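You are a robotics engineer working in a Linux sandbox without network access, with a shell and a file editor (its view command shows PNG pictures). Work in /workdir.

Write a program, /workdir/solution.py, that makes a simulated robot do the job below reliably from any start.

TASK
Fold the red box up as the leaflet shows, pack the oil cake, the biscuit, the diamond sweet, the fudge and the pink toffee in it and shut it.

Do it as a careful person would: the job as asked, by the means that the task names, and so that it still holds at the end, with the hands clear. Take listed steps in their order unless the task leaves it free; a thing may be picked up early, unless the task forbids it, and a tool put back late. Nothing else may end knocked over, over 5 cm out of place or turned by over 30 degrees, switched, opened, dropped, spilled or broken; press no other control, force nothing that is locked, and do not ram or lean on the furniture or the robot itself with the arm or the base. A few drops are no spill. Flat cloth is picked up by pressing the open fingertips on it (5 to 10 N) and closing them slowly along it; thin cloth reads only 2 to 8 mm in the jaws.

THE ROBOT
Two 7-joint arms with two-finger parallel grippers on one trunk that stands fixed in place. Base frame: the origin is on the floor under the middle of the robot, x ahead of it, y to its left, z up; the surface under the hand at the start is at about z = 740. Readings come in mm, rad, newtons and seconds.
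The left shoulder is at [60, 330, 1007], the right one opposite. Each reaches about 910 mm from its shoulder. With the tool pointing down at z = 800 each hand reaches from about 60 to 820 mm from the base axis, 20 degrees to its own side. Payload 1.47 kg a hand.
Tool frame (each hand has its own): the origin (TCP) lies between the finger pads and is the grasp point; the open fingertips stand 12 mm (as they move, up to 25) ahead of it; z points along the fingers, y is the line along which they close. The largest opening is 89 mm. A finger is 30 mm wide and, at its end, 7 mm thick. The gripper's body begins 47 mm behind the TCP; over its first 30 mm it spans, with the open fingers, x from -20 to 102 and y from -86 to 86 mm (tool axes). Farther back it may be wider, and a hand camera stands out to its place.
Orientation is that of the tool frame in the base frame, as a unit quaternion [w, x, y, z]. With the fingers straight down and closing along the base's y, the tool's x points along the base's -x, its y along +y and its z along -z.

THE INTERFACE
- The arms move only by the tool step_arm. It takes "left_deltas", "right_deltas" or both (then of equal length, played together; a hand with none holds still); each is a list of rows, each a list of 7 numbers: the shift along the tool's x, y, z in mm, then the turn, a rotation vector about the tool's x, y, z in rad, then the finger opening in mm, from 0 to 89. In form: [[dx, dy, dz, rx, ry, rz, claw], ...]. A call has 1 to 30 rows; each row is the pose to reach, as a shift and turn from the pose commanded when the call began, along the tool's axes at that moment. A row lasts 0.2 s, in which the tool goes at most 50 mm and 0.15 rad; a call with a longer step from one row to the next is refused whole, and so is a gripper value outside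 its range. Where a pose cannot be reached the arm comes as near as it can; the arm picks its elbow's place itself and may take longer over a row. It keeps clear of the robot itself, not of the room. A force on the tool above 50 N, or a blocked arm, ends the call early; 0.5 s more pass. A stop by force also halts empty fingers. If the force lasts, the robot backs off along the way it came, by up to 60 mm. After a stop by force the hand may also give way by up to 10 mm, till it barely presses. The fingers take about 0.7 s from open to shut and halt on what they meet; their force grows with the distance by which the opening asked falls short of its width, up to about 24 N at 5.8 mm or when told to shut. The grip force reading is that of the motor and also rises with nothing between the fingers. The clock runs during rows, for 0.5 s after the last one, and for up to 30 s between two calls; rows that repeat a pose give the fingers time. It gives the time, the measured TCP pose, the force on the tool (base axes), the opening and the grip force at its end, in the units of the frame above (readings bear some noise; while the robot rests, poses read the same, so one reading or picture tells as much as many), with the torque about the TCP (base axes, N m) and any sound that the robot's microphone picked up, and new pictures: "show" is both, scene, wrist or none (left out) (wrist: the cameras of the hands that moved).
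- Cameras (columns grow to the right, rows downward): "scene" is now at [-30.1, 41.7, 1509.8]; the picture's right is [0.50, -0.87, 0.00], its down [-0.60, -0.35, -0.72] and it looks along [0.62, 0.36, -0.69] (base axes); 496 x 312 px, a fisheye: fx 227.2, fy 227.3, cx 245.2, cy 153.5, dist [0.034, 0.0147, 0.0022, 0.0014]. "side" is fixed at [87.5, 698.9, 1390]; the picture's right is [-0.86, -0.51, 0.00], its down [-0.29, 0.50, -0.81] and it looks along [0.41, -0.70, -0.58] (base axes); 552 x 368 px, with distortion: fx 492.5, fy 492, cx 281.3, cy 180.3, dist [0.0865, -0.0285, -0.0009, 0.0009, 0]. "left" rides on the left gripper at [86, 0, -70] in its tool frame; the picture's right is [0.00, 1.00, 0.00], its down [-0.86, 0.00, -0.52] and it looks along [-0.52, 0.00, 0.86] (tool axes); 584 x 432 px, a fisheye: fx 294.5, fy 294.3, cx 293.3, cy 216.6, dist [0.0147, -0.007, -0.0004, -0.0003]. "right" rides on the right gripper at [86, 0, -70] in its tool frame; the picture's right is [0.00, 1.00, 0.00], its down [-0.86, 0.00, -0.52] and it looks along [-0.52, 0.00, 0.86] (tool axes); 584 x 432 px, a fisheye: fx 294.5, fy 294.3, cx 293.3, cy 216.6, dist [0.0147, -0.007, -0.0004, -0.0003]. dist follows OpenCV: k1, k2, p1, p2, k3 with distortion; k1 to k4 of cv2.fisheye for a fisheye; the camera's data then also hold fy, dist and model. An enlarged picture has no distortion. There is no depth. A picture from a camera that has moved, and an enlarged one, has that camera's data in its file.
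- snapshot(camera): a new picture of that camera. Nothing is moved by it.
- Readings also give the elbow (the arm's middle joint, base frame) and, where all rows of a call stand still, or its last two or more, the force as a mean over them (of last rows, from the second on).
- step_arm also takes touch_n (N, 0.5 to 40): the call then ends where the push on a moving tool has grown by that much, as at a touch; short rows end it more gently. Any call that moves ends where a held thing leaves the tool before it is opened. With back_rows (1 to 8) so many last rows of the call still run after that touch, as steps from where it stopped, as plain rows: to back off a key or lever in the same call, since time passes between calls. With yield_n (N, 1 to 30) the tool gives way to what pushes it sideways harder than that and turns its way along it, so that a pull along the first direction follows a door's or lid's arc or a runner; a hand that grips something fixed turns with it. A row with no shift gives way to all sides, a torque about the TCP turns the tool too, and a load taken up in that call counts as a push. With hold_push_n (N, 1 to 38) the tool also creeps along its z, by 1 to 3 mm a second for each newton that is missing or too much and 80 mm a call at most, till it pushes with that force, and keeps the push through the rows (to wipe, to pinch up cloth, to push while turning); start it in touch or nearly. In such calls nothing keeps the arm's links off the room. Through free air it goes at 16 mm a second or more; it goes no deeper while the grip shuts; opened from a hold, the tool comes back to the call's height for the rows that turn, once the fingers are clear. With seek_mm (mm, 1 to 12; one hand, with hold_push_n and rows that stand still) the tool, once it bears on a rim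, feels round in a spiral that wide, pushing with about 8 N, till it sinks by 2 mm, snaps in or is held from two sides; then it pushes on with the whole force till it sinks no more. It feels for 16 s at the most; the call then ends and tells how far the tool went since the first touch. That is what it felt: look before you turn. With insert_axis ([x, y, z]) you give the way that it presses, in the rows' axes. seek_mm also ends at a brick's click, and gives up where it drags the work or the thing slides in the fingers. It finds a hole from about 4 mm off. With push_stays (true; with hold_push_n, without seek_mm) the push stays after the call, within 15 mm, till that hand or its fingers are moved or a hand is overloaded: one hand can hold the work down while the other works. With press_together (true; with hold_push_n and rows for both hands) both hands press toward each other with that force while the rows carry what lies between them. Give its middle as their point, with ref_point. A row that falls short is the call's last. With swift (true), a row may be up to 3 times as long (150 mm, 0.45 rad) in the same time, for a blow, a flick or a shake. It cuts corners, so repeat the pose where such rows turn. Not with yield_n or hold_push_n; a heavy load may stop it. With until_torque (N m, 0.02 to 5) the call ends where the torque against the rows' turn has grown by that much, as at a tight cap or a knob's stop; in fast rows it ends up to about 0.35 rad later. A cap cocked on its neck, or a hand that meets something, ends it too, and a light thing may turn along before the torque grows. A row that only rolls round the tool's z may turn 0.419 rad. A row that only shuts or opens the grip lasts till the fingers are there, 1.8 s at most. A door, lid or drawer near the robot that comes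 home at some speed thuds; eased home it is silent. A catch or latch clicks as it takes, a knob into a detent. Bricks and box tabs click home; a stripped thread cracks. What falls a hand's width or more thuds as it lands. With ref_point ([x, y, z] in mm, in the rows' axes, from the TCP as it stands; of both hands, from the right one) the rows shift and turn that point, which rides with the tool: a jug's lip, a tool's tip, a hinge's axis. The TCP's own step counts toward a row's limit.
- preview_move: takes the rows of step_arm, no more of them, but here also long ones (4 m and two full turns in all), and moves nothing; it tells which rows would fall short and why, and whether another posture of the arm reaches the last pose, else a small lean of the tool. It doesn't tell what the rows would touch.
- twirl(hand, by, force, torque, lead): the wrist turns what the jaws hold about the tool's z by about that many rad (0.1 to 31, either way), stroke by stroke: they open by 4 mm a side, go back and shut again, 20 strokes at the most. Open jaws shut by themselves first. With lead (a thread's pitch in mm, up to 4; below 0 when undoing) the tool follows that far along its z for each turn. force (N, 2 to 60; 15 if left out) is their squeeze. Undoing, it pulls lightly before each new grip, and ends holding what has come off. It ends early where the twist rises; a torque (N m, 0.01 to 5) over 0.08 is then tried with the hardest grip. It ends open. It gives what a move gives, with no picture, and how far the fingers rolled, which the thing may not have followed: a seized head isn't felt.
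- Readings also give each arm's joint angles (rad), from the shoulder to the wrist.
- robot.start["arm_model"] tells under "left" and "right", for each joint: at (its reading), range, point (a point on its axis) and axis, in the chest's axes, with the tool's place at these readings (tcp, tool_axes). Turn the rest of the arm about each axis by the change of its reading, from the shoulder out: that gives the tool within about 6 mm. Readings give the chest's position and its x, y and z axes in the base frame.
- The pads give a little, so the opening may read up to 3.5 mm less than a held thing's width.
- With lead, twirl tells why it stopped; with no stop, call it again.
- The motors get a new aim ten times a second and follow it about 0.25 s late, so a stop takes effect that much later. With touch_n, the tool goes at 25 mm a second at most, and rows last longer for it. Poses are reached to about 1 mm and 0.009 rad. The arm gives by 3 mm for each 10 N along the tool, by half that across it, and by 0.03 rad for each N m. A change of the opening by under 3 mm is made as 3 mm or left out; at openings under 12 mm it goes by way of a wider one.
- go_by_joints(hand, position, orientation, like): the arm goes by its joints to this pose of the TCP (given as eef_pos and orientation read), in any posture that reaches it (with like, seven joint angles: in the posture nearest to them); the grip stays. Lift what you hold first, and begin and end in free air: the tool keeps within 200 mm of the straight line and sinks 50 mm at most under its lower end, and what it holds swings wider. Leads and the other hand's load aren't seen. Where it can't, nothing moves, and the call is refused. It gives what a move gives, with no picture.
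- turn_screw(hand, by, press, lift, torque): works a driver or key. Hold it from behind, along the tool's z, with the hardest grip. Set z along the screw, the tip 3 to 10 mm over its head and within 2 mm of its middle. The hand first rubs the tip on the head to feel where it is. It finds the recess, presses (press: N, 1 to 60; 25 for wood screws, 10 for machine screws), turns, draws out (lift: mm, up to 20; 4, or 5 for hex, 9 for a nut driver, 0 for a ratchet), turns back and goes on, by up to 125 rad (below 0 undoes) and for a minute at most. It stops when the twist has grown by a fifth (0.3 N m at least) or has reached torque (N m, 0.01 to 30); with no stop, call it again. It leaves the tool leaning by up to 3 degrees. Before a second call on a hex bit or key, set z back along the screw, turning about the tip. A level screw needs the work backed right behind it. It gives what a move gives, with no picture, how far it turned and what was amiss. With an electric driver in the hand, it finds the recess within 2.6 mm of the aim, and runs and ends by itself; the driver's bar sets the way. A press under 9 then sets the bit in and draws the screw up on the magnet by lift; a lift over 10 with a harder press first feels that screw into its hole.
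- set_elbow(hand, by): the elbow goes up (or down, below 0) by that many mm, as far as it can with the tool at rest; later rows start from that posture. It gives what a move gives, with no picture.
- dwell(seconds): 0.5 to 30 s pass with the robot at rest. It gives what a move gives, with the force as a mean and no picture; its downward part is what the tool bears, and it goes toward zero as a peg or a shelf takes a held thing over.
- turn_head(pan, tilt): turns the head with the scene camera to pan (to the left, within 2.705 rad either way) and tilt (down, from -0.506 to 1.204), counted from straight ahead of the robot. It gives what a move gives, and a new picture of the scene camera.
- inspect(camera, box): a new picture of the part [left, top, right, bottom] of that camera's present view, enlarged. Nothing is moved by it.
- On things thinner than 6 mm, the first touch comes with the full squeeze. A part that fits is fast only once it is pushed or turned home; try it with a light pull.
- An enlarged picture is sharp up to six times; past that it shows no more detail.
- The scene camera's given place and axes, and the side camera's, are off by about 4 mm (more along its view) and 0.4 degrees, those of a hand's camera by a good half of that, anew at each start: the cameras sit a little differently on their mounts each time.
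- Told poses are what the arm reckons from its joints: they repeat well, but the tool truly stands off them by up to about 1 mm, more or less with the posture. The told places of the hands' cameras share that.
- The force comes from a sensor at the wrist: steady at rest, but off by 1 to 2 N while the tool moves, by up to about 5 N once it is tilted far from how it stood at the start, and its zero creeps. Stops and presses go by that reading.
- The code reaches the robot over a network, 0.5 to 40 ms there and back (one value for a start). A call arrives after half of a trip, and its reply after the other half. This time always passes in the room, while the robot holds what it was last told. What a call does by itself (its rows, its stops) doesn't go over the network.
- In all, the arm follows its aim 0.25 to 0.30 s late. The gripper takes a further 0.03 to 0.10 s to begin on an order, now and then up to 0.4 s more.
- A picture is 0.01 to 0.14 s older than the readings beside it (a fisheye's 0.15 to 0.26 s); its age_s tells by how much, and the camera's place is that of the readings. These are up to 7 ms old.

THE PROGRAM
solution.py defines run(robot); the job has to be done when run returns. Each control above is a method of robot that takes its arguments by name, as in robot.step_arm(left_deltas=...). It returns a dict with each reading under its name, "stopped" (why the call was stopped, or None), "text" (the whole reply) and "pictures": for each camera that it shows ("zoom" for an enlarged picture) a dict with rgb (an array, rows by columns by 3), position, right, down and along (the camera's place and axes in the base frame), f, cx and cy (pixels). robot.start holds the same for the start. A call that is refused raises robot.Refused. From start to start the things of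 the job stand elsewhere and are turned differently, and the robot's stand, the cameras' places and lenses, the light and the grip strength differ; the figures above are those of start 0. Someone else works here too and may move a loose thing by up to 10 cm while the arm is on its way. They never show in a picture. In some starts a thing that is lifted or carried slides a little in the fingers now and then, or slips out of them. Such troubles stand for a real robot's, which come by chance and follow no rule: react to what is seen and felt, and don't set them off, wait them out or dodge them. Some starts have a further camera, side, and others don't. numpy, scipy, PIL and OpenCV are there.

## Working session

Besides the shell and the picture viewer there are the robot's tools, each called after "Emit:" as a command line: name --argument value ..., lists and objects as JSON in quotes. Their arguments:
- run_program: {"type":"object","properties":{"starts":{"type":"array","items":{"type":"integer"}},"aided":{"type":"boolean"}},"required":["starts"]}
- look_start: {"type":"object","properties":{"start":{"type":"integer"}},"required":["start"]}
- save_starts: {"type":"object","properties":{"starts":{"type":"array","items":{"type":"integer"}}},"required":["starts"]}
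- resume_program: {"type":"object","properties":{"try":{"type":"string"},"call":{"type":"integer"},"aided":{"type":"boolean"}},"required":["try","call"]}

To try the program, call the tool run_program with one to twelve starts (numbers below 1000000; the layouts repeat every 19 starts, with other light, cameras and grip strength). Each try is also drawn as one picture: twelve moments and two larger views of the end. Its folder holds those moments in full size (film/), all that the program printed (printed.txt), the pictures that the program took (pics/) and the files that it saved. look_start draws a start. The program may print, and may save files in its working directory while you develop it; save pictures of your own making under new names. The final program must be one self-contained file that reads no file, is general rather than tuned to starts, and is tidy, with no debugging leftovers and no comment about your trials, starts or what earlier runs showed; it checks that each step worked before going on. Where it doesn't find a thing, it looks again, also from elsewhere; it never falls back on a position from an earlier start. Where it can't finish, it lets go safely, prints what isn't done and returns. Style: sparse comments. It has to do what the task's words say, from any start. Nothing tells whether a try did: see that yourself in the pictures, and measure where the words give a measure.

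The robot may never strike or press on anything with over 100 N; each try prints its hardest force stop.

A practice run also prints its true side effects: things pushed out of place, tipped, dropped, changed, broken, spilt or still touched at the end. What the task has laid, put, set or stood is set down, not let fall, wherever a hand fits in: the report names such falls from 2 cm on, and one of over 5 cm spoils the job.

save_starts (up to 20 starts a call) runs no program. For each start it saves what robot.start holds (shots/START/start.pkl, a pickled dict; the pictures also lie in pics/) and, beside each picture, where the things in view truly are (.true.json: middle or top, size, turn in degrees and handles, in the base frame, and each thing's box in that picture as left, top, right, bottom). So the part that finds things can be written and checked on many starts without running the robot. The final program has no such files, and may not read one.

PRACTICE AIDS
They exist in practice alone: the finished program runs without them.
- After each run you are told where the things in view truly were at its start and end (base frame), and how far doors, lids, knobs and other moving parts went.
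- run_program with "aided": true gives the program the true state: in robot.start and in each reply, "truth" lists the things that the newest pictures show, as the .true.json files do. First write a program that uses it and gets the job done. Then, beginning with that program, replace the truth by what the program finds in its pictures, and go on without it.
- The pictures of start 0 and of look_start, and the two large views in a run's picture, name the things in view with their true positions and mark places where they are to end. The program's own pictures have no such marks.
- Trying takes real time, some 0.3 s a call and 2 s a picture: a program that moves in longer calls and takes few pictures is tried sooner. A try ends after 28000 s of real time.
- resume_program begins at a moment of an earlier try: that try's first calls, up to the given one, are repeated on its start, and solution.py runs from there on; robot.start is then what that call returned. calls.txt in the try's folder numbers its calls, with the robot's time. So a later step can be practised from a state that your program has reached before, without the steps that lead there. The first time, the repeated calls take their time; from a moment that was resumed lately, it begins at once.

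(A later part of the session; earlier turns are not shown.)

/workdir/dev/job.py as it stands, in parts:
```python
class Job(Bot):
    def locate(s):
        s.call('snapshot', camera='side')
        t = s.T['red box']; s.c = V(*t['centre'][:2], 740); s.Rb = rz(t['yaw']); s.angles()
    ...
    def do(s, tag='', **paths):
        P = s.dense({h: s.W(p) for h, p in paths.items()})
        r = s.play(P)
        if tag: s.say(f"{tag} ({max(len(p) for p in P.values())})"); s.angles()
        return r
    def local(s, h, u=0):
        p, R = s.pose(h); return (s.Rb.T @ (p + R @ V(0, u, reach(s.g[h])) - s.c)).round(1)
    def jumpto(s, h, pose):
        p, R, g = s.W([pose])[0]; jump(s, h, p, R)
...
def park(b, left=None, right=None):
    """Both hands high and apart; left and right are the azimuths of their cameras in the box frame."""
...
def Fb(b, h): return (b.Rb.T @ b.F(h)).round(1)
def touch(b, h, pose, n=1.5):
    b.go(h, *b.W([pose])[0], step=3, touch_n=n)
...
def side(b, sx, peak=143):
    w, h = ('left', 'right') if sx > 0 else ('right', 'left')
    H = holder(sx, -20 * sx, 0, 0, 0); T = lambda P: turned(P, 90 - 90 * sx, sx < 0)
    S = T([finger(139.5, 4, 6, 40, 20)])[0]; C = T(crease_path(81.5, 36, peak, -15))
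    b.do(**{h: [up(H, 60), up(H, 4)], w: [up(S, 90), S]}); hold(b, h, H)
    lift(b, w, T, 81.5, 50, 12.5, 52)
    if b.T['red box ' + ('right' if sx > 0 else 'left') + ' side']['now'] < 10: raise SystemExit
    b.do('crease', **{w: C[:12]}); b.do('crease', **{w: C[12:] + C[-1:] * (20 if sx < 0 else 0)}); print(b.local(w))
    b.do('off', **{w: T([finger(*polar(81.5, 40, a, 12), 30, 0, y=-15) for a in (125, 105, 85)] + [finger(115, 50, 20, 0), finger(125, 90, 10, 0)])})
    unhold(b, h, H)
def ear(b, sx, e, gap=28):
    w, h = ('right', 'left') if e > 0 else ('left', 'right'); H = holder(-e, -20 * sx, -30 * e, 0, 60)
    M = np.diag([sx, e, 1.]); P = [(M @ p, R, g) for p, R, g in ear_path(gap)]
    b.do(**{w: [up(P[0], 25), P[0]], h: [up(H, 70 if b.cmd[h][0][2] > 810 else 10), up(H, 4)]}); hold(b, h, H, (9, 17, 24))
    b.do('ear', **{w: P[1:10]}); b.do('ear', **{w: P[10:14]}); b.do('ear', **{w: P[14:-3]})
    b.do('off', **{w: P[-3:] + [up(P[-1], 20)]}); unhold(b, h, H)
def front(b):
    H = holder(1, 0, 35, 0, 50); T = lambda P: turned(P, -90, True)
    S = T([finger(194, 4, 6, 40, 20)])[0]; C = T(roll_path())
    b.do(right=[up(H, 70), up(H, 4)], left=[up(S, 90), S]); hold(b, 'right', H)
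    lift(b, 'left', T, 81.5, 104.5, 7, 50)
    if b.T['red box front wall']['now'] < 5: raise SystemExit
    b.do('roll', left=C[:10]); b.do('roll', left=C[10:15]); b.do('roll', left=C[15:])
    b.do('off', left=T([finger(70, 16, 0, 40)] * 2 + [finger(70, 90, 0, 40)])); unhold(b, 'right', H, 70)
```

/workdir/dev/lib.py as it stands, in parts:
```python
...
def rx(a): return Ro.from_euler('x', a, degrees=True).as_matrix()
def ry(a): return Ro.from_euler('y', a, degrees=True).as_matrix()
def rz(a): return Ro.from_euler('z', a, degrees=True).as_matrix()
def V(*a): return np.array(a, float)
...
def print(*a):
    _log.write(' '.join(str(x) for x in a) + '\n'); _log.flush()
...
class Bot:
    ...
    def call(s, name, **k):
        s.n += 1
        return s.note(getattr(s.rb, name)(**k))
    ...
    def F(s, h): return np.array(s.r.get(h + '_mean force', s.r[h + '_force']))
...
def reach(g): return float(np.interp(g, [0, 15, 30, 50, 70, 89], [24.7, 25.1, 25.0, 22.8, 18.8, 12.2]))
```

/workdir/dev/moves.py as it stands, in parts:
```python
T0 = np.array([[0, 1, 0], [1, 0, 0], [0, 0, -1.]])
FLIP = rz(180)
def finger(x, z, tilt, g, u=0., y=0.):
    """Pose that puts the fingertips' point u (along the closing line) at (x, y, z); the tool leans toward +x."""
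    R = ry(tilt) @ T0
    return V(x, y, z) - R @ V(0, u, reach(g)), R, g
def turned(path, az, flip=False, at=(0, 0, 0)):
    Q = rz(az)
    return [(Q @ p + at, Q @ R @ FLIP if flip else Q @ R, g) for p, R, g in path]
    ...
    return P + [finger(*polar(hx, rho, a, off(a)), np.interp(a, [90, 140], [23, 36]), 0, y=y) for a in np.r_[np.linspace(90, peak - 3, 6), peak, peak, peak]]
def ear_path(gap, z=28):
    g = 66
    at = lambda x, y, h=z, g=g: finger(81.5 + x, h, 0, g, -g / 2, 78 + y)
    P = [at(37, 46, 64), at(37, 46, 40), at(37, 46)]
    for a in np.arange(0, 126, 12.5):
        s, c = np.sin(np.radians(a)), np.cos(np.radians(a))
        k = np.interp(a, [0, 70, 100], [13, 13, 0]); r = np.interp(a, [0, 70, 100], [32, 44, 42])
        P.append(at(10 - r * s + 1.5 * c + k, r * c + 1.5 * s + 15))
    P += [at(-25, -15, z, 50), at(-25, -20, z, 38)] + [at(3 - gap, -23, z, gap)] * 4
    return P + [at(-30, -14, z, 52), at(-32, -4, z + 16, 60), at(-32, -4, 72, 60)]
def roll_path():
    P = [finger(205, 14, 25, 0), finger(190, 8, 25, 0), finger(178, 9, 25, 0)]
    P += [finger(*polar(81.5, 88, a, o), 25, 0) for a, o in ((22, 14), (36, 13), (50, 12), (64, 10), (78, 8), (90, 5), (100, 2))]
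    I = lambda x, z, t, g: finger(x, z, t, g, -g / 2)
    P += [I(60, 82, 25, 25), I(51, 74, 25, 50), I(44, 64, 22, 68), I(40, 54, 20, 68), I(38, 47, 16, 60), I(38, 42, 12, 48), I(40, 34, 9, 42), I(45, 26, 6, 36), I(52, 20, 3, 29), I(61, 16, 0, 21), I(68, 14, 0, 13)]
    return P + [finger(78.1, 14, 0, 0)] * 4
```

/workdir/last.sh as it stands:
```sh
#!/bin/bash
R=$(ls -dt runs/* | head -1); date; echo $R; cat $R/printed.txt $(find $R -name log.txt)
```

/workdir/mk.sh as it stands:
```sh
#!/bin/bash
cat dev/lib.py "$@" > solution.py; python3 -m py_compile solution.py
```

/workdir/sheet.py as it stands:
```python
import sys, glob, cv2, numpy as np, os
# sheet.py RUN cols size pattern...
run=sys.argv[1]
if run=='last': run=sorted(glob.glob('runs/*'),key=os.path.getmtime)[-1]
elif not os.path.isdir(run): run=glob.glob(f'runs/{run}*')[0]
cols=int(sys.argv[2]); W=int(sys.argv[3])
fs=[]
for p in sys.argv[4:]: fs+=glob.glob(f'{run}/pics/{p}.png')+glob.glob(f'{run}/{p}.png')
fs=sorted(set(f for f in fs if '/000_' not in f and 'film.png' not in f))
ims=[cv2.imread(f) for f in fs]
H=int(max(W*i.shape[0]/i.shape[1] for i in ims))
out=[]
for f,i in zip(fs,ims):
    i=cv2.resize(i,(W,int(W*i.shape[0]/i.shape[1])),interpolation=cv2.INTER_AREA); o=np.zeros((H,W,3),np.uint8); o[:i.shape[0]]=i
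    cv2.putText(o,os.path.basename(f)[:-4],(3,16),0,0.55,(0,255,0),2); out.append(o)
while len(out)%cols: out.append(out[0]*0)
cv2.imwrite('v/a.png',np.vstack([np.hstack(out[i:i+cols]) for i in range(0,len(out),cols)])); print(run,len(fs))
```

```bash
cd /workdir && ./last.sh | cut -c1-300 | sed 's/ BW=-\?0 / /; s/ FW=-\?0 / /; s/ IW=-\?0 / /; s/ WT=-\?0$//; s/, 74[12].0\]/]/'
```

```text
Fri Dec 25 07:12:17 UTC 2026
runs/030_start14
      box [522.0, -128.0] 170.0 0 LFE=-0 LLW=0 L=0 RBE=0 RLW=0
   hold right [ 1.   1.9 28.7] [ -6.56   1.26 -20.3 ]
   z0 0.6999999999999997
   bite 11.0 [12.4 -1.6  7.1]
   shift -1.0
[12] t=26.1 lift (9) | l e=[-8.8  0.1 -4.4] F=[-11.2   3.3   0.2] w=42.5 | r e=[ 1.3  0.2 -0.1] F=[ 0.3 -1.4 29.2] w=0.0
      box [524.0, -127.0] 170.0 0 LBE=0 LFE=0 LS=0 RBE=0 RFE=0 RS=23
   now 23.517226987279205 47.83927146371098
[13] t=28.0 lift (7) | l e=[-5.8 -0.5  2. ] F=[-10.2   4.6   8.4] w=42.5 | r e=[ 1.5  0.1 -0.1] F=[ 0.8 -1.3 28.8] w=0.0
      box [525.0, -127.0] 170.0 0 LBE=0 LFE=0 LS=0 RBE=0 RFE=0 RS=54
      box [525.0, -127.0] 170.0 0 LBE=0 LFE=0 LS=0 RBE=0 RFE=0 RS=24
[15] t=32.3 crease (12) | l e=[-2.6 -0.  -1.7] F=[-2.8  1.4 -1.1] w=0.0 | r e=[ 1.6  0.2 -0.1] F=[-0.5 -1.8 29.8] w=0.0
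      box [525.0, -127.0] 170.0 0 LBE=0 LFE=0 LS=0 RBE=0 RFE=0 RS=93
[16] t=34.5 crease (8) | l e=[-3.1 -0.8  3.2] F=[-7.   5.2  8.6] w=0.0 | r e=[ 1.7  0.2 -0.1] F=[ 0.1 -1.6 29.2] w=0.0
      box [525.0, -127.0] 170.0 0 LBE=0 LFE=0 LS=0 RBE=-14 RFE=-14 RS=142
[ 53.5 -13.7  23.6]
[17] t=36.5 off (7) | l e=[ 0.1  0.4 -0.7] F=[ 0.4  0.2 -0.3] w=0.0 | r e=[ 1.7  0.2 -0.1] F=[-0.4 -1.7 30.4] w=0.0
      box [525.0, -127.0] 170.0 0 LBE=0 LFE=0 LS=0 RBE=-0 RFE=-0 RS=72
[18] t=38.0 unhold | r e=[-2.1 -1.1  1.1] F=[-0.1  0.1  0.1] w=0.0
      box [523.0, -128.0] 170.0 0 LLW=0 L=-0 RBE=-0 RFE=-0 RLW=-0
   hold left [ 1.6 -3.2 28.7] [ -6.93   3.46 -20.27]
   z0 0.8999999999999999
   bite 7.8 [-12.2  -1.8   0. ]
   shift 1.7
[32] t=63.2 lift (9) | l e=[-0.4  0.  -0.1] F=[-2.4  4.3 30.4] w=0.0 | r e=[ 5.  -2.2  3.4] F=[ 9.4 -1.9  1. ] w=41.5
      box [524.0, -131.0] 170.0 0 LBE=0 LFE=0 LS=33 RBE=-0 RFE=-0 RS=72
   now 33.746899223209944 49.30491305647583
[33] t=65.2 lift (7) | l e=[-0.4  0.  -0.1] F=[-2.4  4.3 30.4] w=0.0 | r e=[ 4.6 -1.9  3.6] F=[ 7.4 -2.1  2.7] w=41.1
      box [524.0, -131.0] 170.0 0 LBE=0 LFE=0 LS=49 RBE=-0 RFE=-0 RS=72
      box [524.0, -131.0] 170.0 0 LBE=0 LFE=0 LS=20 RBE=-0 RFE=-0 RS=72
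[35] t=69.5 crease (12) | l e=[-0.4 -0.1 -0.1] F=[-2.6  4.3 30.8] w=0.0 | r e=[ 1.  -0.6  0.4] F=[ 2.9 -1.  -0.3] w=0.0
      box [524.0, -131.0] 170.0 0 LBE=0 LFE=0 LS=96 RBE=-0 RFE=-0 RS=72
[36] t=75.7 crease (28) | l e=[-0.5 -0.1 -0.1] F=[-2.   3.9 29.9] w=0.0 | r e=[ 2.1 -0.4  5.3] F=[ 3.2 -2.5  8.5] w=0.0
      box [524.0, -131.0] 170.0 0 LBE=-14 LFE=-14 LS=141 RBE=-0 RFE=-0 RS=72
[-52.8  15.   25.6]
[37] t=78.5 off (7) | l e=[-0.5 -0.1 -0.1] F=[-2.2  4.  30.1] w=0.0 | r e=[ 0.1 -0.2 -0.9] F=[0.  0.  0.3] w=0.0
      box [524.0, -131.0] 170.0 0 LBE=-0 LFE=-0 LS=81 RBE=-0 RFE=-0 RS=72
[38] t=80.0 unhold | l e=[ 0.1  0.  -2.9] F=[-0.1  0.2 -0.4] w=0.0
      box [523.0, -130.0] 170.0 0 LBE=-0 LFE=-0 L=-0 RBE=-0 RFE=-0
calls 40
   hold left [ 2.9 -3.8 23.5] [ -4.55  -0.46 -17.39]
[46] t=93.8 ear (9) | l e=[ 0.  -0.1  0. ] F=[-2.5  4.7 24.4] w=63.6 | r e=[-0.7 -0.5  0.4] F=[ 0.3 -0.8  0.1] w=66.0
      box [524.0, -132.0] 170.0 0 LBE=72 LFE=-0 LLW=0 LS=91 RFE=-0 RS=72
[47] t=95.3 ear (4) | l e=[-0.1 -0.1  0. ] F=[-2.6  4.7 24.3] w=63.6 | r e=[-1.5 -0.1 -0.1] F=[-0.5 -0.4  0.5] w=66.3
      box [524.0, -132.0] 170.0 0 LBE=130 LFE=-0 LS=83 RFE=-0 RS=72
[48] t=97.1 ear (6) | l e=[-0.1 -0.1 -0.1] F=[-2.6  4.7 24.3] w=63.6 | r e=[-0.1 -0.9 -0.4] F=[ 1.2 -1.6 -0.3] w=28.6
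      box [524.0, -132.0] 170.0 0 LBE=147 LFE=-0 LS=90 RFE=-0 RS=72
[49] t=99.3 off (4) | l e=[-0.1 -0.2 -0.1] F=[-2.6  4.7 24.6] w=63.6 | r e=[-0.3 -0.1 -1. ] F=[0. 0. 0.] w=60.5
      box [524.0, -132.0] 170.0 0 LBE=78 LFE=-0 LS=74 RFE=-0 RS=72
    (left the tool)
[51] t=101.4 unhold | l e=[0.2 0.3 0.6] F=[-0.1  0.2 -0.5] w=60.5
      box [524.0, -132.0] 170.0 0 LBE=78 LFE=-0 LS=74 RFE=-0 RS=72
   hold left [ 3.6 -4.2 23.4] [ -4.02  -0.38 -17.4 ]
[58] t=112.7 ear (9) | l e=[-0.1 -0.1  0. ] F=[-3.   5.1 23.9] w=63.6 | r e=[-0.6 -0.4  1.2] F=[-1.1 -0.9 -0.3] w=66.0
      box [525.0, -134.0] 170.0 0 LBE=78 LFE=-0 LS=74 RBE=71 RLW=0 RS=87
[59] t=114.1 ear (4) | l e=[-0.1 -0.1  0. ] F=[-2.9  4.9 23.9] w=63.6 | r e=[-0.4 -0.6  0.9] F=[ 0.  -0.8  0.4] w=66.3
      box [525.0, -134.0] 170.0 0 LBE=78 LFE=-0 LS=74 RBE=131 RFE=-0 RS=75
[60] t=115.9 ear (6) | l e=[ 0.  -0.2  0. ] F=[-3.  5. 24.] w=63.6 | r e=[-0.3 -0.3  0.9] F=[-1.  -0.5 -0.2] w=27.9
      box [525.0, -134.0] 170.0 0 LBE=78 LFE=-0 LS=74 RBE=150 RFE=-0 RS=86
[61] t=117.2 off (4) | l e=[ 0.  -0.2 -0.1] F=[-2.7  4.7 23.8] w=63.6 | r e=[-0.7 -0.4  1.4] F=[ 0.1 -0.4  0. ] w=60.5
      box [525.0, -134.0] 170.0 0 LBE=78 LFE=-0 LS=74 RBE=79 RFE=-0 RS=65
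    (left the tool)
[63] t=119.3 unhold | l e=[-0.2 -0.3 -0.6] F=[-0.1  0.1 -0.3] w=60.5
      box [525.0, -134.0] 170.0 0 LBE=78 LFE=-0 LS=74 RBE=78 RFE=-0 RS=65
      box [525.0, -134.0] 170.0 0 LBE=78 LFE=-0 L=0 RBE=78 RFE=-0
```

```bash
cd /workdir && python3 - <<'EOF'
s=open('dev/moves.py').read()
i=s.index('def ear_path'); j=s.index('def roll_path')
s=s[:i]+'''def ear_path(gap, z=28):
    at = lambda x, y, h=z, g=66: finger(81.5 + x, h, 0, g, -g / 2, 78 + y)
    P = [at(35, 46, 64), at(35, 46, 40), at(35, 46)]
    for a in np.arange(0, 126, 12.5):
        s, c = np.sin(np.radians(a)), np.cos(np.radians(a))
        k = np.interp(a, [0, 70, 100], [13, 13, 0]); r = np.interp(a, [0, 70, 100], [32, 44, 42])
        x = np.interp(a, [0, 60], [8, 2]) - r * s + 1.5 * c + k
        P.append(at(x, r * c + 1.5 * s + 15, z, np.interp(a, [60, 90, 110], [66, 14 - x, 4 - x])))
    P += [at(-29, -16, z, 33), at(-26, -21, z, 29)] + [at(3 - gap, -23, z, gap)] * 4
    return P + [at(-31, -14, z, 36), at(-38, 2, z, 46), at(-38, 20, z, 56), at(-36, 30, z + 14, 60), at(-36, 30, 72, 60)]
'''+s[j:]
open('dev/moves.py','w').write(s)
s=open('dev/job.py').read()
s=s.replace("(20 if sx < 0 else 0)","(50 if sx < 0 else 22)").replace("P[14:-3]","P[14:-5]").replace("P[-3:]","P[-5:]")
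open('dev/job.py','w').write(s)
EOF
cat > dev/e10.py <<'EOF'
def run(robot):
    b = Job(robot); b.locate()
    if b.r['time'] < 1: b.jumpto('right', finger(0, 190, 0, 0, y=170)); b.jumpto('left', finger(0, 190, 0, 0, y=-170))
    side(b, 1); park(b, left=270); b.locate()
    side(b, -1); park(b); b.locate(); print('calls', b.n)
    for sx in (-1, 1): ear(b, sx, 1); b.locate()
    park(b, left=90); b.locate()
    for sx in (-1, 1): ear(b, sx, -1); b.locate()
    park(b, left=180); b.locate(); print('calls', b.n)
    front(b); park(b); b.locate()
EOF
cat > last.sh <<'EOF'
#!/bin/bash
R=$(ls -dt runs/* | head -1); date; echo $R; cat $R/printed.txt $(find $R -name log.txt) | cut -c1-300 | sed -E 's/ [A-Z]+=-?0\b//g; s/, 74[12].0\]/]/; s/\.0\b//g; s/ +/ /g'
EOF
./mk.sh dev/moves.py dev/job.py dev/e10.py
```

```text
(no output)
```

Emit:
resume_program --try "021_start14" --call 3 --aided true

```text
start 14: the program ran to its end; ended at 196 s after 103 calls; force stops 0; side effects: sweet box is still touched; picture: runs/031_start14/film.png
truly, at the start (base frame, mm): red box middle [522.0, -128.0, 741.0], turned 170.0 degrees; oil cake middle [601.0, 210.0, 762.0], turned 91.0 degrees; red box inside top [522.0, -130.0, 743.0], turned 170.0 degrees; biscuit middle [562.0, 137.0, 756.0], turned 91.0 degrees; diamond sweet middle [519.0, 208.0, 756.0], turned 99.0 degrees; fudge middle [480.0, 135.0, 758.0], turned 175.0 degrees; pink toffee middle [437.0, 206.0, 757.0], turned 84.0 degrees; red box right side middle [417.0, -110.0, 741.0], turned to -0.0 degrees (shut 90.0, open 0.0); red box front wall middle [541.0, -23.0, 741.0], turned to -0.0 degrees (shut 90.0, open 0.0); red box right front ear middle [436.0, -4.0, 741.0], turned to -0.0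 degrees (shut 90.0, open 0.0); red box wall top middle [546.0, 5.0, 741.0], turned to -0.0 degrees (shut 90.0, open 0.0); red box back wall middle [503.0, -233.0, 741.0], turned to -0.0 degrees (shut 90.0, open 0.0); red box left side middle [627.0, -147.0, 741.0], turned to -0.0 degrees (shut 90.0, open 0.0); red box inner wall middle [550.0, 33.0, 741.0], turned to 0.0 degrees (shut 90.0, open 0.0); red box right back ear middle [399.0, -214.0, 741.0], turned to 0.0 degrees (shut 90.0, open 0.0); red box left front ear middle [646.0, -41.0, 741.0], turned to -0.0 degrees (shut 90.0, open 0.0)
truly, at the end (base frame, mm): red box middle [527.0, -130.0, 741.0], turned 170.0 degrees; oil cake middle [601.0, 210.0, 762.0], turned 91.0 degrees; red box inside top [526.0, -132.0, 743.0], turned 170.0 degrees; biscuit middle [562.0, 137.0, 756.0], turned 91.0 degrees; diamond sweet middle [519.0, 208.0, 756.0], turned 99.0 degrees; fudge middle [480.0, 135.0, 758.0], turned 175.0 degrees; pink toffee middle [437.0, 206.0, 757.0], turned 84.0 degrees; red box right back ear middle [455.0, -202.0, 770.0], turned to 80.2 degrees (shut 90.0, open 0.0); red box back wall middle [507.0, -235.0, 741.0], turned to 0.2 degrees (shut 90.0, open 0.0); red box right side middle [443.0, -115.0, 766.0], turned to 81.1 degrees (shut 90.0, open 0.0); red box left side middle [609.0, -146.0, 766.0], turned to 83.8 degrees (shut 90.0, open 0.0); red box inner wall middle [556.0, 30.0, 742.0], turned to -0.5 degrees (shut 90.0, open 0.0); red box wall top middle [551.0, 3.0, 742.0], turned to -0.8 degrees (shut 90.0, open 0.0); red box left back ear middle [587.0, -249.0, 767.0], turned to 6.5 degrees (shut 90.0, open 0.0); red box front wall middle [546.0, -25.0, 742.0], turned to 0.6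 degrees (shut 90.0, open 0.0); red box right front ear middle [486.0, -38.0, 771.0], turned to 80.2 degrees (shut 90.0, open 0.0)
truly, parts that move: red box right side turns from 90 (shut) to 0 (open) degrees: -0 at the start, -0 to 142.5 on the way, 81.1 at the end; red box front wall turns from 90 (shut) to 0 (open) degrees: -0 at the start, -0 to 1.8 on the way, 0.6 at the end; red box right front ear turns from 90 (shut) to 0 (open) degrees: -0 at the start, -17.5 to 148.7 on the way, 80.2 at the end; red box wall top turns from 90 (shut) to 0 (open) degrees: -0 at the start, -0.8 to 0.9 on the way, -0.8 at the end; red box back wall turns from 90 (shut) to 0 (open) degrees: -0 at the start, -8.1 to 0.2 on the way, 0.2 at the end; red box left side turns from 90 (shut) to 0 (open) degrees: -0 at the start, -0 to 141.3 on the way, 83.8 at the end; red box inner wall turns from 90 (shut) to 0 (open) degrees: 0 at the start, -0.5 to 0 on the way, -0.5 at the end; red box right back ear turns from 90 (shut) to 0 (open) degrees: 0 at the start, -17.5 to 150.3 on the way, 80.2 at the end
```

```bash
cd /workdir && ./last.sh | grep -v 'hold\|z0\|bite\|shift\|now' | cut -c1-150
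```

```text
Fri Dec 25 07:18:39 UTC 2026
runs/031_start14
 box [522, -128] 170 0
[12] t=26 lift (9) | l e=[-8.5 -0. -3.6] F=[-10.6 3.2 0. ] w=42.5 | r e=[1. 0.1 0. ] F=[ 0.4 -1.5 29.2] w=0
 box [524, -127] 170 0 RS=24
[13] t=28 lift (7) | l e=[-5.8 -0.7 2.5] F=[-10.3 4.5 8.2] w=42.5 | r e=[1.4 0.4 0.1] F=[ 0.8 -1.4 28.7] w=0
 box [525, -127] 170 0 RS=54
 box [525, -127] 170 0 RS=23
[15] t=32.1 crease (12) | l e=[-3. 0. -1.5] F=[-3. 0.5 -1.4] w=0 | r e=[1.5 0.4 0.1] F=[ 0.4 -1.4 29.4] w=0
 box [525, -127] 170 0 RS=93
[16] t=38.7 crease (30) | l e=[-2.5 -0.8 3.1] F=[-5.6 4.3 7.9] w=0 | r e=[1.5 0.3 0.1] F=[ 0.9 -1.3 28.8] w=0
 box [525, -127] 170 0 RBE=-18 RFE=-18 RS=142
[ 52.9 -13.7 23.4]
[17] t=40.7 off (7) | l e=[-0. 0.1 -0.6] F=[ 0.2 0.1 -0.2] w=0 | r e=[1.6 0.3 0.1] F=[ 0.7 -1.2 29. ] w=0
 box [525, -127] 170 0 RBE=-4 RFE=-4 RS=82
 box [523, -128] 170 0 RBE=-4 RFE=-4
[31] t=66.1 lift (9) | l e=[-0.4 -0.1 -0.3] F=[-2.3 4.2 30.6] w=0 | r e=[ 5. -1.3 2.2] F=[ 8.7 -1.8 0.5] w=41.5
 box [524, -130] 170 0 LS=32 RBE=-4 RFE=-4 RS=82
[32] t=68.1 lift (7) | l e=[-0.4 -0.1 -0.3] F=[-2.3 4.1 30.3] w=0 | r e=[ 3.5 -1.1 3.5] F=[ 7.2 -1. 2.4] w=41.1
 box [524, -130] 170 0 LS=49 RBE=-4 RFE=-4 RS=82
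 box [524, -130] 170 0 LS=20 RBE=-4 RFE=-4 RS=82
[34] t=72.2 crease (12) | l e=[-0.4 -0.2 -0.3] F=[-2.6 4.5 29.6] w=0 | r e=[ 0.3 -0.2 -0.6] F=[ 3.1 -1. -1.2] w=0
 box [524, -130] 170 0 LS=96 RBE=-4 RFE=-4 RS=82
[36] t=85 crease (58) | l e=[-0.5 -0.3 -0.3] F=[-2.4 4.2 29.2] w=0 | r e=[2.4 0. 4.9] F=[ 3.9 -2.2 7.2] w=0
 box [523, -130] 170 0 LBE=-14 LFE=-14 LS=141 RBE=-4 RFE=-4 RS=82
[-53.1 14.4 25.1]
[37] t=87.8 off (7) | l e=[-0.4 -0.4 -0.3] F=[-2.4 4.1 29.3] w=0 | r e=[-0.3 1.4 -0.5] F=[-0.2 0.1 0.2] w=0
 box [523, -130] 170 0 LS=84 RBE=-4 RFE=-4 RS=82
 box [523, -130] 170 0 RBE=-4 RFE=-4
calls 40
[46] t=103 ear (9) | l e=[-0.2 0. 1.5] F=[-2.6 4.3 24.7] w=63.9 | r e=[ 3.2 -8.2 1.7] F=[ 5.6 -9.8 1.8] w=54.4
 box [524, -131, 744] 170 2 BW=-8 FW=2 LBE=24 LS=111 RFE=-4 RS=82 WT=1
[47] t=105.2 ear (4) | l e=[-0.6 -0.2 -0.1] F=[-2.5 5. 24.4] w=63.9 | r e=[ 0.4 0.6 -0.2] F=[0. 0. 0.2] w=36.7
 box [524, -132] 170 0 FW=1 LBE=6 LFE=-1 LS=88 RFE=-4 RS=82 WT=1
[48] t=107.8 ear (6) | l e=[-0.6 -0.3 -0.1] F=[-2.6 4.9 24.4] w=63.9 | r e=[ 0.1 -0.4 -0.4] F=[ 0.4 -0.2 0.2] w=29.2
 box [524, -132] 170 0 FW=1 LBE=6 LFE=-1 LS=88 RFE=-4 RS=82 WT=1
[49] t=109.6 off (6) | l e=[-0.7 -0.4 -0.1] F=[-2.2 4.5 24.2] w=63.9 | r e=[-0.8 0.3 -0.4] F=[ 0. -0.2 0. ] w=59.5
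 box [524, -132] 170 0 FW=1 LBE=6 LFE=-1 LS=84 RFE=-4 RS=82 WT=1
 (left the tool)
 box [523, -132] 170 0 FW=1 LBE=6 LFE=-1 LS=84 RFE=-4 RS=82 WT=1
[58] t=123.1 ear (9) | l e=[ 0. -0.1 -0.1] F=[-3.2 5. 24.1] w=62.9 | r e=[-0.7 -0.3 -0.2] F=[-1.1 -0.6 0.1] w=54.1
 box [524, -134] 170 0 FW=1 LFE=-1 LS=84 RBE=72 RFE=-4 RS=92 WT=1
[59] t=124.5 ear (4) | l e=[ 0. -0.1 -0.1] F=[-3.1 4.8 23.8] w=62.9 | r e=[-0.8 -1. -0. ] F=[-0.2 -1. 0.5] w=36.7
 box [525, -134] 170 0 FW=1 LFE=-1 LS=84 RBE=127 RFE=-4 RS=85 WT=1
[60] t=126.8 ear (6) | l e=[ 0. -0.2 -0.1] F=[-3. 4.8 23.9] w=62.9 | r e=[-0.9 -0.5 -0. ] F=[-0.2 -0.6 0.4] w=26.5
 box [525, -134] 170 0 FW=1 LFE=-1 LS=84 RBE=150 RFE=-4 RS=86 WT=1
[61] t=128.6 off (6) | l e=[ 0. -0.2 -0.1] F=[-2.6 4.6 23.7] w=62.9 | r e=[-1.4 -0.4 0.5] F=[-0.1 -0.1 0.1] w=59.5
 box [525, -134] 170 0 FW=1 LFE=-1 LS=84 RBE=80 RFE=-4 RS=81 WT=1
 (left the tool)
 box [524, -133] 170 0 FW=1 LBE=6 LFE=-1 LS=84 RBE=80 RFE=-4 RS=81 WT=1
 box [524, -133] 170 0 FW=1 LBE=6 LFE=-1 RBE=80 RFE=-4 WT=1
[72] t=147.6 ear (9) | l e=[-12.4 4.9 26.5] F=[ 0.2 0.6 -0.7] w=54.4 | r e=[ 0.8 0.4 -0.3] F=[-5.1 -5.6 22.6] w=63.2
 box [527, -131] 170 0 FW=1 LFE=-1 LS=84 RBE=80 RFE=-4 RS=81 WT=1
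[73] t=149.1 ear (4) | l e=[-12.9 4.7 26.6] F=[ 0. 0.4 -0.6] w=37.7 | r e=[ 0.9 0.5 -0.2] F=[-5.1 -5.5 23. ] w=63.2
 box [527, -131] 170 0 FW=1 LFE=-1 LS=84 RBE=80 RFE=-4 RS=81 WT=1
[74] t=150.9 ear (6) | l e=[-11.9 5.1 26.9] F=[-0. 0.5 -0.5] w=29.2 | r e=[ 0.9 0.6 -0.2] F=[-5. -5.3 22.8] w=63.2
 box [527, -131] 170 0 FW=1 LFE=-1 LS=84 RBE=80 RFE=-4 RS=81 WT=1
[75] t=152.7 off (6) | l e=[-12.6 5.2 25.4] F=[ 0. 0.4 -0.8] w=59.5 | r e=[ 1. 0.7 -0.3] F=[-4.8 -5.2 22.6] w=63.2
 box [527, -131] 170 0 FW=1 LBE=6 LFE=-1 LS=84 RBE=80 RFE=-4 RS=81 WT=1
 (left the tool)
 box [526, -132] 170 0 FW=1 LBE=6 LFE=-1 LS=84 RBE=80 RFE=-4 RS=81 WT=1
[84] t=165.1 ear (9) | l e=[-0.1 -0.2 0.6] F=[-0.5 1.2 -0.3] w=54.4 | r e=[0. 0. 0.] F=[-3.4 -2.8 24. ] w=63.2
 box [526, -131] 170 0 LBE=6 LS=84 RBE=80 RFE=75 RS=91 WT=1
[85] t=166.4 ear (4) | l e=[-0.6 0.4 0.2] F=[0.3 1.4 0. ] w=37.7 | r e=[0. 0. 0.] F=[-3.6 -3. 24.5] w=63.2
 box [527, -131] 170 0 LBE=6 LS=84 RBE=80 RFE=127 RS=85 WT=1
[86] t=168.9 ear (6) | l e=[-0.8 -0.1 0.4] F=[-0. 1.1 -0.2] w=28.6 | r e=[0. 0.1 0. ] F=[-3.6 -3. 24.6] w=63.2
 box [527, -131] 170 0 LBE=6 LS=84 RBE=80 RFE=149 RS=86 WT=1
[87] t=170.7 off (6) | l e=[-0.9 0.2 0.4] F=[ 0.4 0.6 -0.6] w=59.5 | r e=[ 0. 0.1 -0.1] F=[-3.4 -2.8 24.6] w=63.2
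 box [527, -131] 170 0 LBE=6 LFE=-1 LS=84 RBE=80 RFE=80 RS=81 WT=1
 (left the tool)
 box [526, -131] 170 0 LBE=6 LS=84 RBE=80 RFE=80 RS=81 WT=1
 box [526, -131] 170 0 LBE=6 LFE=-1 RBE=80 RFE=80 WT=1
calls 92
[101] t=192.2 lift (9) | l e=[-0.8 0.1 -0.2] F=[ 0.1 0.4 -0.3] w=39.4 | r e=[-0.1 0. 0. ] F=[-1.9 -1.4 29.8] w=53
 box [526, -130] 170 0 FW=1 LFE=-1 LS=84 RBE=80 RFE=80 RS=81 WT=-1
[102] t=194.1 lift (7) | l e=[-0.5 -0. -0.3] F=[ 0.1 0.4 -0.2] w=39.4 | r e=[-0.1 0. 0. ] F=[-1.8 -1.3 29.8] w=53
 box [526, -130] 170 0 FW=1 LBE=6 LS=84 RBE=80 RFE=80 RS=81 WT=-1
 box [527, -130] 170 0 FW=1 LBE=6 LS=84 RBE=80 RFE=80 RS=81 WT=-1
```

```bash
cd /workdir && ./last.sh | tail -12 | cut -c1-200; python3 sheet.py last 2 560 'film/*1[01]*' ; ls runs/031_start14/film runs/031_start14/pics | head -40
```

```text
 box [526, -131] 170 0 LBE=6 LFE=-1 RBE=80 RFE=80 WT=1
calls 92
 hold right [ 1.5 1.6 29.6] [ -7.26 1.46 -20.28]
 z0 0.5
 bite 4.5 [ 1.3 -6.6 3.8]
 shift 2
[101] t=192.2 lift (9) | l e=[-0.8 0.1 -0.2] F=[ 0.1 0.4 -0.3] w=39.4 | r e=[-0.1 0. 0. ] F=[-1.9 -1.4 29.8] w=53
 box [526, -130] 170 0 FW=1 LFE=-1 LS=84 RBE=80 RFE=80 RS=81 WT=-1
 now 30.687668024109637 99.78385663119525
[102] t=194.1 lift (7) | l e=[-0.5 -0. -0.3] F=[ 0.1 0.4 -0.2] w=39.4 | r e=[-0.1 0. 0. ] F=[-1.8 -1.3 29.8] w=53
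 box [526, -130] 170 0 FW=1 LBE=6 LS=84 RBE=80 RFE=80 RS=81 WT=-1
 box [527, -130] 170 0 FW=1 LBE=6 LS=84 RBE=80 RFE=80 RS=81 WT=-1
runs/031_start14 3
runs/031_start14/film:
00_0s.png
01_12s.png
02_29s.png
03_46s.png
04_64s.png
05_79s.png
06_99s.png
07_111s.png
08_137s.png
09_154s.png
10_182s.png
11_196s.png

runs/031_start14/pics:
005_side.json
005_side.png
031_side.json
031_side.png
057_side.json
057_side.png
072_side.json
072_side.png
086_side.json
086_side.png
089_side.json
089_side.png
103_side.json
103_side.png
117_side.json
117_side.png
119_side.json
119_side.png
```

View /workdir/v/a.png

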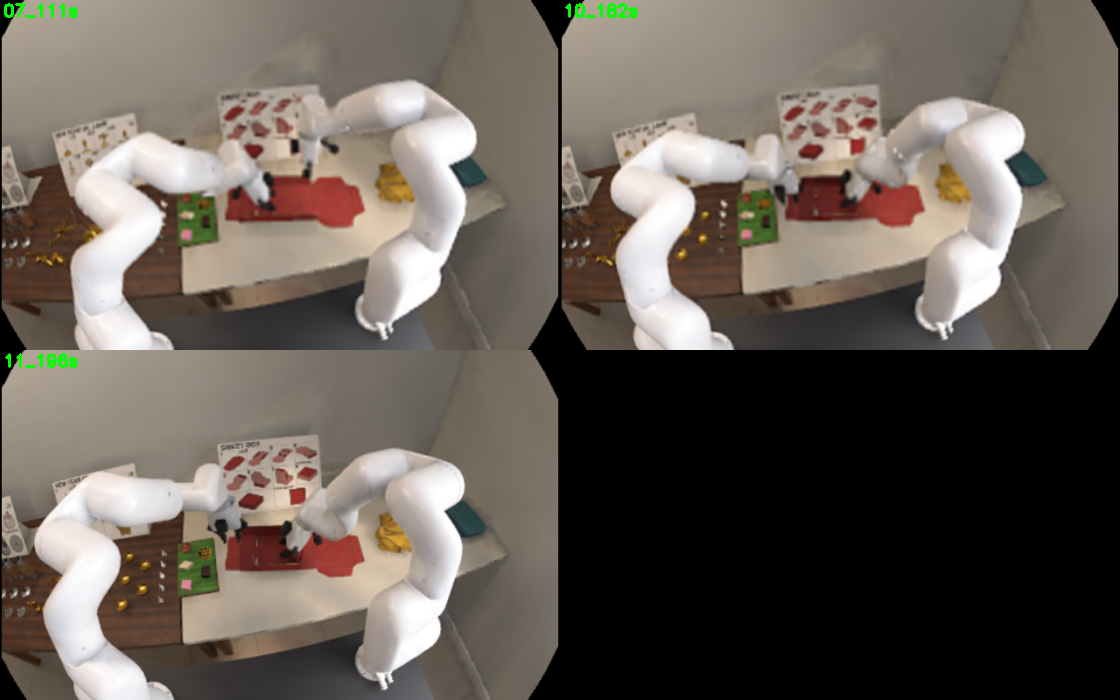

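```bash
cd /workdir && python3 - <<'EOF'
s=open('dev/moves.py').read()
s=s.replace('''def finger(x, z, tilt, g, u=0., y=0.):''','''def finger(x, z, tilt, g, u=0., y=0., lean=0.):''').replace("R = ry(tilt) @ T0\n","R = rx(-lean) @ ry(tilt) @ T0\n")
i=s.index('def ear_path'); j=s.index('def roll_path')
s=s[:i]+'''def ear_path(sx, e, gap, z=19):
    at = lambda x, y, h=z, g=24: finger(sx * (81.5 + x), h, 0, g, -sx * g / 2, e * (78 + y), e * 20)
    P = [at(33, 57, 66), at(33, 57, 40), at(33, 57), at(22, 57)]
    for a in np.arange(12.5, 126, 12.5):
        s, c = np.sin(np.radians(a)), np.cos(np.radians(a))
        k = np.interp(a, [0, 70, 100], [9, 7, 0]); r = np.interp(a, [0, 70, 100], [43, 44, 42])
        x = np.interp(a, [0, 60], [4, 1]) - r * s + 1.5 * c + k
        P.append(at(x, r * c + 1.5 * s + 14, z, max(24, np.interp(a, [75, 110], [14, 4]) - x)))
    P += [at(-29, -17, z, 33), at(-26, -22, z, 29)] + [at(3 - gap, -24, z, gap)] * 4
    return P + [at(-31, -14, z, 36), at(-38, 2, z, 46), at(-38, 20, z, 56), at(-36, 32, z + 14, 56), at(-36, 36, 72, 56)]
'''+s[j:]
open('dev/moves.py','w').write(s)
s=open('dev/job.py').read()
s=s.replace("(50 if sx < 0 else 22)","22").replace("M = np.diag([sx, e, 1.]); P = [(M @ p, R, g) for p, R, g in ear_path(gap)]","P = ear_path(sx, e, gap)").replace("b.do('ear', **{w: P[1:10]}); b.do('ear', **{w: P[10:14]})","b.do('ear', **{w: P[1:7]}); b.do('ear', **{w: P[7:14]})").replace("81.5, 104.5, 7, 50","81.5, 104.5, 11, 50")
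open('dev/job.py','w').write(s)
EOF
cat > dev/e10.py <<'EOF'
def run(robot):
    b = Job(robot); b.locate()
    for sx in (-1, 1): ear(b, sx, 1); b.locate()
    park(b, left=90); b.locate()
    for sx in (-1, 1): ear(b, sx, -1); b.locate()
    park(b, left=180); b.locate(); print('calls', b.n)
    front(b); park(b); b.locate()
EOF
./mk.sh dev/moves.py dev/job.py dev/e10.py; sed -n 42,44p runs/031_start14/calls.txt
```

```text
42 92.8 s step_arm
43 92.8 s snapshot
44 94.6 s step_arm
```

Emit:
resume_program --try "031_start14" --call 43 --aided true

```text
start 14: the program ran to its end; ended at 201 s after 65 calls; force stops 0; side effects: sweet box is still touched; picture: runs/032_start14/film.png
truly, at the start (base frame, mm): red box middle [522.0, -128.0, 741.0], turned 170.0 degrees; oil cake middle [601.0, 210.0, 762.0], turned 91.0 degrees; red box inside top [522.0, -130.0, 743.0], turned 170.0 degrees; biscuit middle [562.0, 137.0, 756.0], turned 91.0 degrees; diamond sweet middle [519.0, 208.0, 756.0], turned 99.0 degrees; fudge middle [480.0, 135.0, 758.0], turned 175.0 degrees; pink toffee middle [437.0, 206.0, 757.0], turned 84.0 degrees; red box right side middle [417.0, -110.0, 741.0], turned to -0.0 degrees (shut 90.0, open 0.0); red box front wall middle [541.0, -23.0, 741.0], turned to -0.0 degrees (shut 90.0, open 0.0); red box right front ear middle [436.0, -4.0, 741.0], turned to -0.0 degrees (shut 90.0, open 0.0); red box wall top middle [546.0, 5.0, 741.0], turned to -0.0 degrees (shut 90.0, open 0.0); red box back wall middle [503.0, -233.0, 741.0], turned to -0.0 degrees (shut 90.0, open 0.0); red box left side middle [627.0, -147.0, 741.0], turned to -0.0 degrees (shut 90.0, open 0.0); red box inner wall middle [550.0,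 33.0, 741.0], turned to 0.0 degrees (shut 90.0, open 0.0); red box right back ear middle [399.0, -214.0, 741.0], turned to 0.0 degrees (shut 90.0, open 0.0); red box left front ear middle [646.0, -41.0, 741.0], turned to -0.0 degrees (shut 90.0, open 0.0)
truly, at the end (base frame, mm): red box middle [524.0, -131.0, 741.0], turned 170.0 degrees; oil cake middle [601.0, 210.0, 762.0], turned 91.0 degrees; red box inside top [524.0, -133.0, 743.0], turned 170.0 degrees; biscuit middle [562.0, 137.0, 756.0], turned 91.0 degrees; diamond sweet middle [519.0, 208.0, 756.0], turned 99.0 degrees; fudge middle [480.0, 135.0, 758.0], turned 175.0 degrees; pink toffee middle [437.0, 206.0, 757.0], turned 84.0 degrees; red box right back ear middle [452.0, -204.0, 770.0], turned to 77.3 degrees (shut 90.0, open 0.0); red box left back ear middle [566.0, -224.0, 769.0], turned to 78.6 degrees (shut 90.0, open 0.0); red box back wall middle [505.0, -237.0, 741.0], turned to 0.2 degrees (shut 90.0, open 0.0); red box right side middle [440.0, -116.0, 766.0], turned to 81.2 degrees (shut 90.0, open 0.0); red box left side middle [607.0, -147.0, 766.0], turned to 83.3 degrees (shut 90.0, open 0.0); red box inner wall middle [553.0, 29.0, 744.0], turned to -1.5 degrees (shut 90.0, open 0.0); red box wall top middle [548.0, 2.0, 744.0], turned to -1.3 degrees (shut 90.0, open 0.0); red box front wall middle [543.0, -26.0, 743.0], turned to 2.5 degrees (shut 90.0, open 0.0); red box right front ear middle [483.0, -39.0, 771.0], turned to 78.8 degrees (shut 90.0, open 0.0)
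truly, parts that move: red box right side turns from 90 (shut) to 0 (open) degrees: -0 at the start, -0 to 142.5 on the way, 81.2 at the end; red box front wall turns from 90 (shut) to 0 (open) degrees: -0 at the start, -0 to 14.8 on the way, 2.5 at the end; red box right front ear turns from 90 (shut) to 0 (open) degrees: -0 at the start, -17.5 to 150.8 on the way, 78.8 at the end; red box wall top turns from 90 (shut) to 0 (open) degrees: -0 at the start, -1.3 to 14.8 on the way, -1.3 at the end; red box back wall turns from 90 (shut) to 0 (open) degrees: -0 at the start, -0 to 0.2 on the way, 0.2 at the end; red box left side turns from 90 (shut) to 0 (open) degrees: -0 at the start, -0 to 141.3 on the way, 83.3 at the end; red box inner wall turns from 90 (shut) to 0 (open) degrees: 0 at the start, -1.5 to 13.6 on the way, -1.5 at the end; red box right back ear turns from 90 (shut) to 0 (open) degrees: 0 at the start, -17.5 to 149.1 on the way, 77.3 at the end
```

```bash
cd /workdir && ./last.sh | grep -v 'hold\|z0\|left the' | cut -c1-150
```

```text
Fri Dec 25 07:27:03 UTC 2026
runs/032_start14
 box [523, -130] 170 0 RBE=-4 RFE=-4
[7] t=103.1 ear (6) | l e=[ 0. -0.1 0. ] F=[-2.4 5. 24.2] w=63.6 | r e=[-0.3 -0.6 1. ] F=[ 0.2 -1. 0.1] w=28.9
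 box [524, -131] 170 0 LBE=37 LS=88 RFE=-4 RS=82
[8] t=105.2 ear (7) | l e=[ 0. -0.1 0. ] F=[-2.4 4.7 24.2] w=63.6 | r e=[-0.4 -0.3 1. ] F=[-0.3 -0.7 0. ] w=38.1
 box [524, -132] 170 0 LBE=126 LS=88 RFE=-4 RS=82
[9] t=107.6 ear (6) | l e=[ 0. -0.2 0. ] F=[-2.3 4.7 24.2] w=63.6 | r e=[-0.3 -0.6 0.1] F=[ 0. -0.5 0.4] w=28.6
 box [524, -132] 170 0 LBE=147 LS=89 RFE=-4 RS=82
[10] t=110.2 off (6) | l e=[-0.3 -0.5 0. ] F=[-2.4 4.5 24.2] w=63.6 | r e=[-0.4 0.4 0.1] F=[-0.1 0. 0.1] w=55.8
 box [523, -132] 170 0 LBE=79 LS=84 RFE=-4 RS=82
 box [523, -131] 170 0 LBE=79 LS=84 RFE=-4 RS=82
[19] t=123.2 ear (6) | l e=[ 0. -0.1 -0.1] F=[-2.9 5.7 23.3] w=63.6 | r e=[-0.4 0.6 1.3] F=[-0.8 -0.9 0. ] w=29.2
 box [524, -133] 170 0 LBE=79 LS=84 RBE=36 RS=86
[20] t=126 ear (7) | l e=[ 0. -0.2 -0.1] F=[-2.8 5.7 23.2] w=63.6 | r e=[-1. -0.2 0.7] F=[ 0.2 -0.5 0.7] w=38.1
 box [524, -133] 170 0 LBE=79 LS=84 RBE=127 RFE=-4 RS=85
[21] t=127.7 ear (6) | l e=[ 0. -0.2 -0.1] F=[-2.7 5.4 23.2] w=63.6 | r e=[-0.4 -0.3 -0.1] F=[-0.4 -0.4 0.2] w=27.9
 box [524, -133] 170 0 LBE=79 LS=84 RBE=149 RFE=-4 RS=86
[22] t=129.7 off (6) | l e=[ 0. -0.3 -0.1] F=[-2.6 5.5 23.1] w=63.6 | r e=[-0.9 0.1 0.6] F=[-0.2 -0.2 0.1] w=56.1
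 box [524, -133] 170 0 LBE=79 LS=84 RBE=77 RFE=-4 RS=80
 box [523, -133] 170 0 LBE=79 LS=84 RBE=77 RFE=-4 RS=80
 box [523, -133] 170 0 LBE=79 RBE=77 RFE=-4
[33] t=149.4 ear (6) | l e=[ 0.3 1.3 -0.6] F=[ 0.5 1.1 -0.2] w=28.9 | r e=[0.1 0. 0. ] F=[-3.4 -1.4 25.5] w=63.2
 box [524, -132] 170 0 LBE=79 LFE=36 LS=88 RBE=77 RS=80
[34] t=152.2 ear (7) | l e=[ 1.1 1.7 -0.7] F=[-0.3 0.7 -0.1] w=38.1 | r e=[0.1 0. 0. ] F=[-3.5 -1.4 25.6] w=63.2
 box [524, -132] 170 0 LBE=79 LFE=124 LS=87 RBE=77 RS=80
[35] t=153.9 ear (6) | l e=[ 0.6 1.3 -0.3] F=[ 0.5 0.8 -0.5] w=27.9 | r e=[0.1 0. 0. ] F=[-3.4 -1.2 25.5] w=63.2
 box [524, -132] 170 0 LBE=79 LFE=147 LS=89 RBE=77 RS=80
[36] t=155.7 off (6) | l e=[1.1 1.6 0.1] F=[ 0. 0.4 -0.5] w=56.1 | r e=[ 0.1 0.1 -0.1] F=[-3.2 -1.1 25.2] w=63.2
 box [524, -132] 170 0 LBE=79 LFE=76 LS=83 RBE=77 RS=80
 box [523, -133] 170 0 LBE=79 LFE=76 LS=83 RBE=77 RS=80
[45] t=168.8 ear (6) | l e=[-0.5 -1.1 0.4] F=[-0.6 1.5 -0.8] w=28.9 | r e=[0. 0.1 0. ] F=[-3.5 -3.1 24.9] w=63.2
 box [524, -132] 170 0 LBE=79 LS=83 RBE=77 RFE=36 RS=87
[46] t=171.6 ear (7) | l e=[-0.7 -0.8 0.1] F=[0.2 0.7 0.1] w=38.8 | r e=[0. 0.1 0. ] F=[-3.3 -2.8 24.7] w=63.2
 box [524, -132] 170 0 LBE=79 LFE=76 LS=83 RBE=77 RFE=127 RS=85
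[47] t=173.3 ear (6) | l e=[-1.1 -0.7 -0.3] F=[ 0.1 1.2 -0.6] w=26.9 | r e=[0. 0.1 0. ] F=[-3.4 -3. 24.8] w=63.2
 box [524, -132] 170 0 LBE=79 LFE=76 LS=83 RBE=77 RFE=151 RS=87
[48] t=175.1 off (6) | l e=[-1.6 -0.5 -0.4] F=[-0.2 0.7 -0.9] w=56.1 | r e=[0. 0.2 0. ] F=[-3.1 -2.9 24.6] w=63.2
 box [524, -132] 170 0 LBE=79 LFE=76 LS=83 RBE=77 RFE=79 RS=81
 box [523, -132] 170 0 LBE=79 LFE=76 LS=83 RBE=77 RFE=79 RS=81
 box [523, -132] 170 0 LBE=79 LFE=76 RBE=77 RFE=79
calls 53
 bite 7.8 [ 3. -10.2 5.4]
 shift 1.7
[63] t=197.8 lift (9) | l e=[ 1.6 4.3 -0.4] F=[1. 6.6 1.1] w=41.1 | r e=[ 0. -0.1 0. ] F=[-2.4 -1.2 29.8] w=53
 box [524, -131] 170 0 FW=15 IW=14 LBE=79 LS=83 RBE=77 RFE=79 RS=81 WT=15
 now 29.140166500805734 100.64081044359325
[64] t=199.8 lift (7) | l e=[-0.1 0.7 -0.1] F=[ 0.2 0.5 -0.4] w=40.1 | r e=[ 0. -0.1 0. ] F=[-2.5 -1.3 29.8] w=53
 box [524, -131] 170 0 FW=2 LBE=79 LFE=76 LS=83 RBE=77 RFE=79 RS=81 WT=-1
 box [524, -131] 170 0 FW=2 IW=-2 LBE=79 LS=83 RBE=77 RFE=79 RS=81 WT=-1
```

```bash
cd /workdir && cat > dev/e17.py <<'EOF'
def scoop(b, w, T, hx, width, N, s, h0=24):
    g = 40; out = b.Rb @ T([(V(1, 0, 0), np.eye(3), 0)])[0][0]
    def pad(x, z, tilt=6, roll=0, yaw=0):
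        R = rz(-yaw * s) @ rx(roll * s) @ ry(tilt) @ T0
        return T([(V(x, 15 * s, z) - R @ V(15 * s, g / 2, reach(g)), R, g)])[0]
    e = hx + width
    touch(b, w, pad(e + 8, -5)); z = b.local(w, 0)[2] - 2.1 - 1.5; print('   z0', z + 1.5)
    bite = 4.5
    b.do(**{w: [pad(e + x, z) for x in (6, 3, -.5, -bite, -bite, -bite)]})
    for _ in range(3):
        miss = N - b.F(w) @ out
        if abs(miss) < 1: break
        bite += np.clip(miss / 1.4, -3, 5); b.do(**{w: [pad(e - bite, z)] * 3})
    print('   bite', round(bite, 1), Fb(b, w))
    x = e - bite - h0 ** 2 / 2 / width * 1.3
    b.do('up', **{w: [pad(e - bite + (x - e + bite) * t * t, z + (h0 + 2) * t, 6 + 4 * t, 0, -4 * t) for t in (.15, .4, .7, 1)]})
    b.do('roll', **{w: [pad(x, h0, 10 + 15 * t, 25 * t, -4) for t in (.25, .5, .75, 1)]})
    b.do('yaw', **{w: [pad(x + 6 * t * t, h0, 25, 25, -4 + 26 * t) for t in (.25, .5, .75, 1)]})
    r = width - 6
    for A in (np.linspace(18, 35, 4), np.linspace(40, 62, 5)):
        b.do('arc', **{w: [pad(hx + r * np.cos(t) + 2, r * np.sin(t) - 2, 25, 25, 22) for t in np.radians(np.r_[A, A[-1], A[-1]])]})
    b.do('off', **{w: [pad(hx + 80, 90, 25, 20, 15), pad(hx + 115, 80, 25, 10, 5), pad(hx + 130, 60, 25, 0, 0)]})
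def run(robot):
    b = Job(robot); b.locate(); b.g['left'] = 40; T = lambda P: turned(P, -90, True)
    scoop(b, 'left', T, 81.5, 104.5, 10, -1)
    C = T(roll_path())
    for a, c in ((0, 6), (6, 10), (10, 13), (13, 16), (16, 19), (19, 25)): b.do(f'roll {c}', left=C[a:c]); print(b.local('left'))
    b.do('off', left=T([finger(70, 16, 0, 40)] * 2 + [finger(70, 90, 0, 40)])); b.call('snapshot', camera='left'); b.locate()
EOF
./mk.sh dev/moves.py dev/job.py dev/e17.py; sed -n 95,104p runs/032_start14/calls.txt | cut -c1-100
```

```text
95 181.5 s step_arm
96 181.6 s snapshot
97 183.6 s step_arm
98 184.9 s step_arm
99 186.5 s step_arm
100 188.1 s step_arm
101 189.6 s step_arm
102 191.2 s step_arm
103 192.5 s step_arm
104 194.3 s step_arm
```

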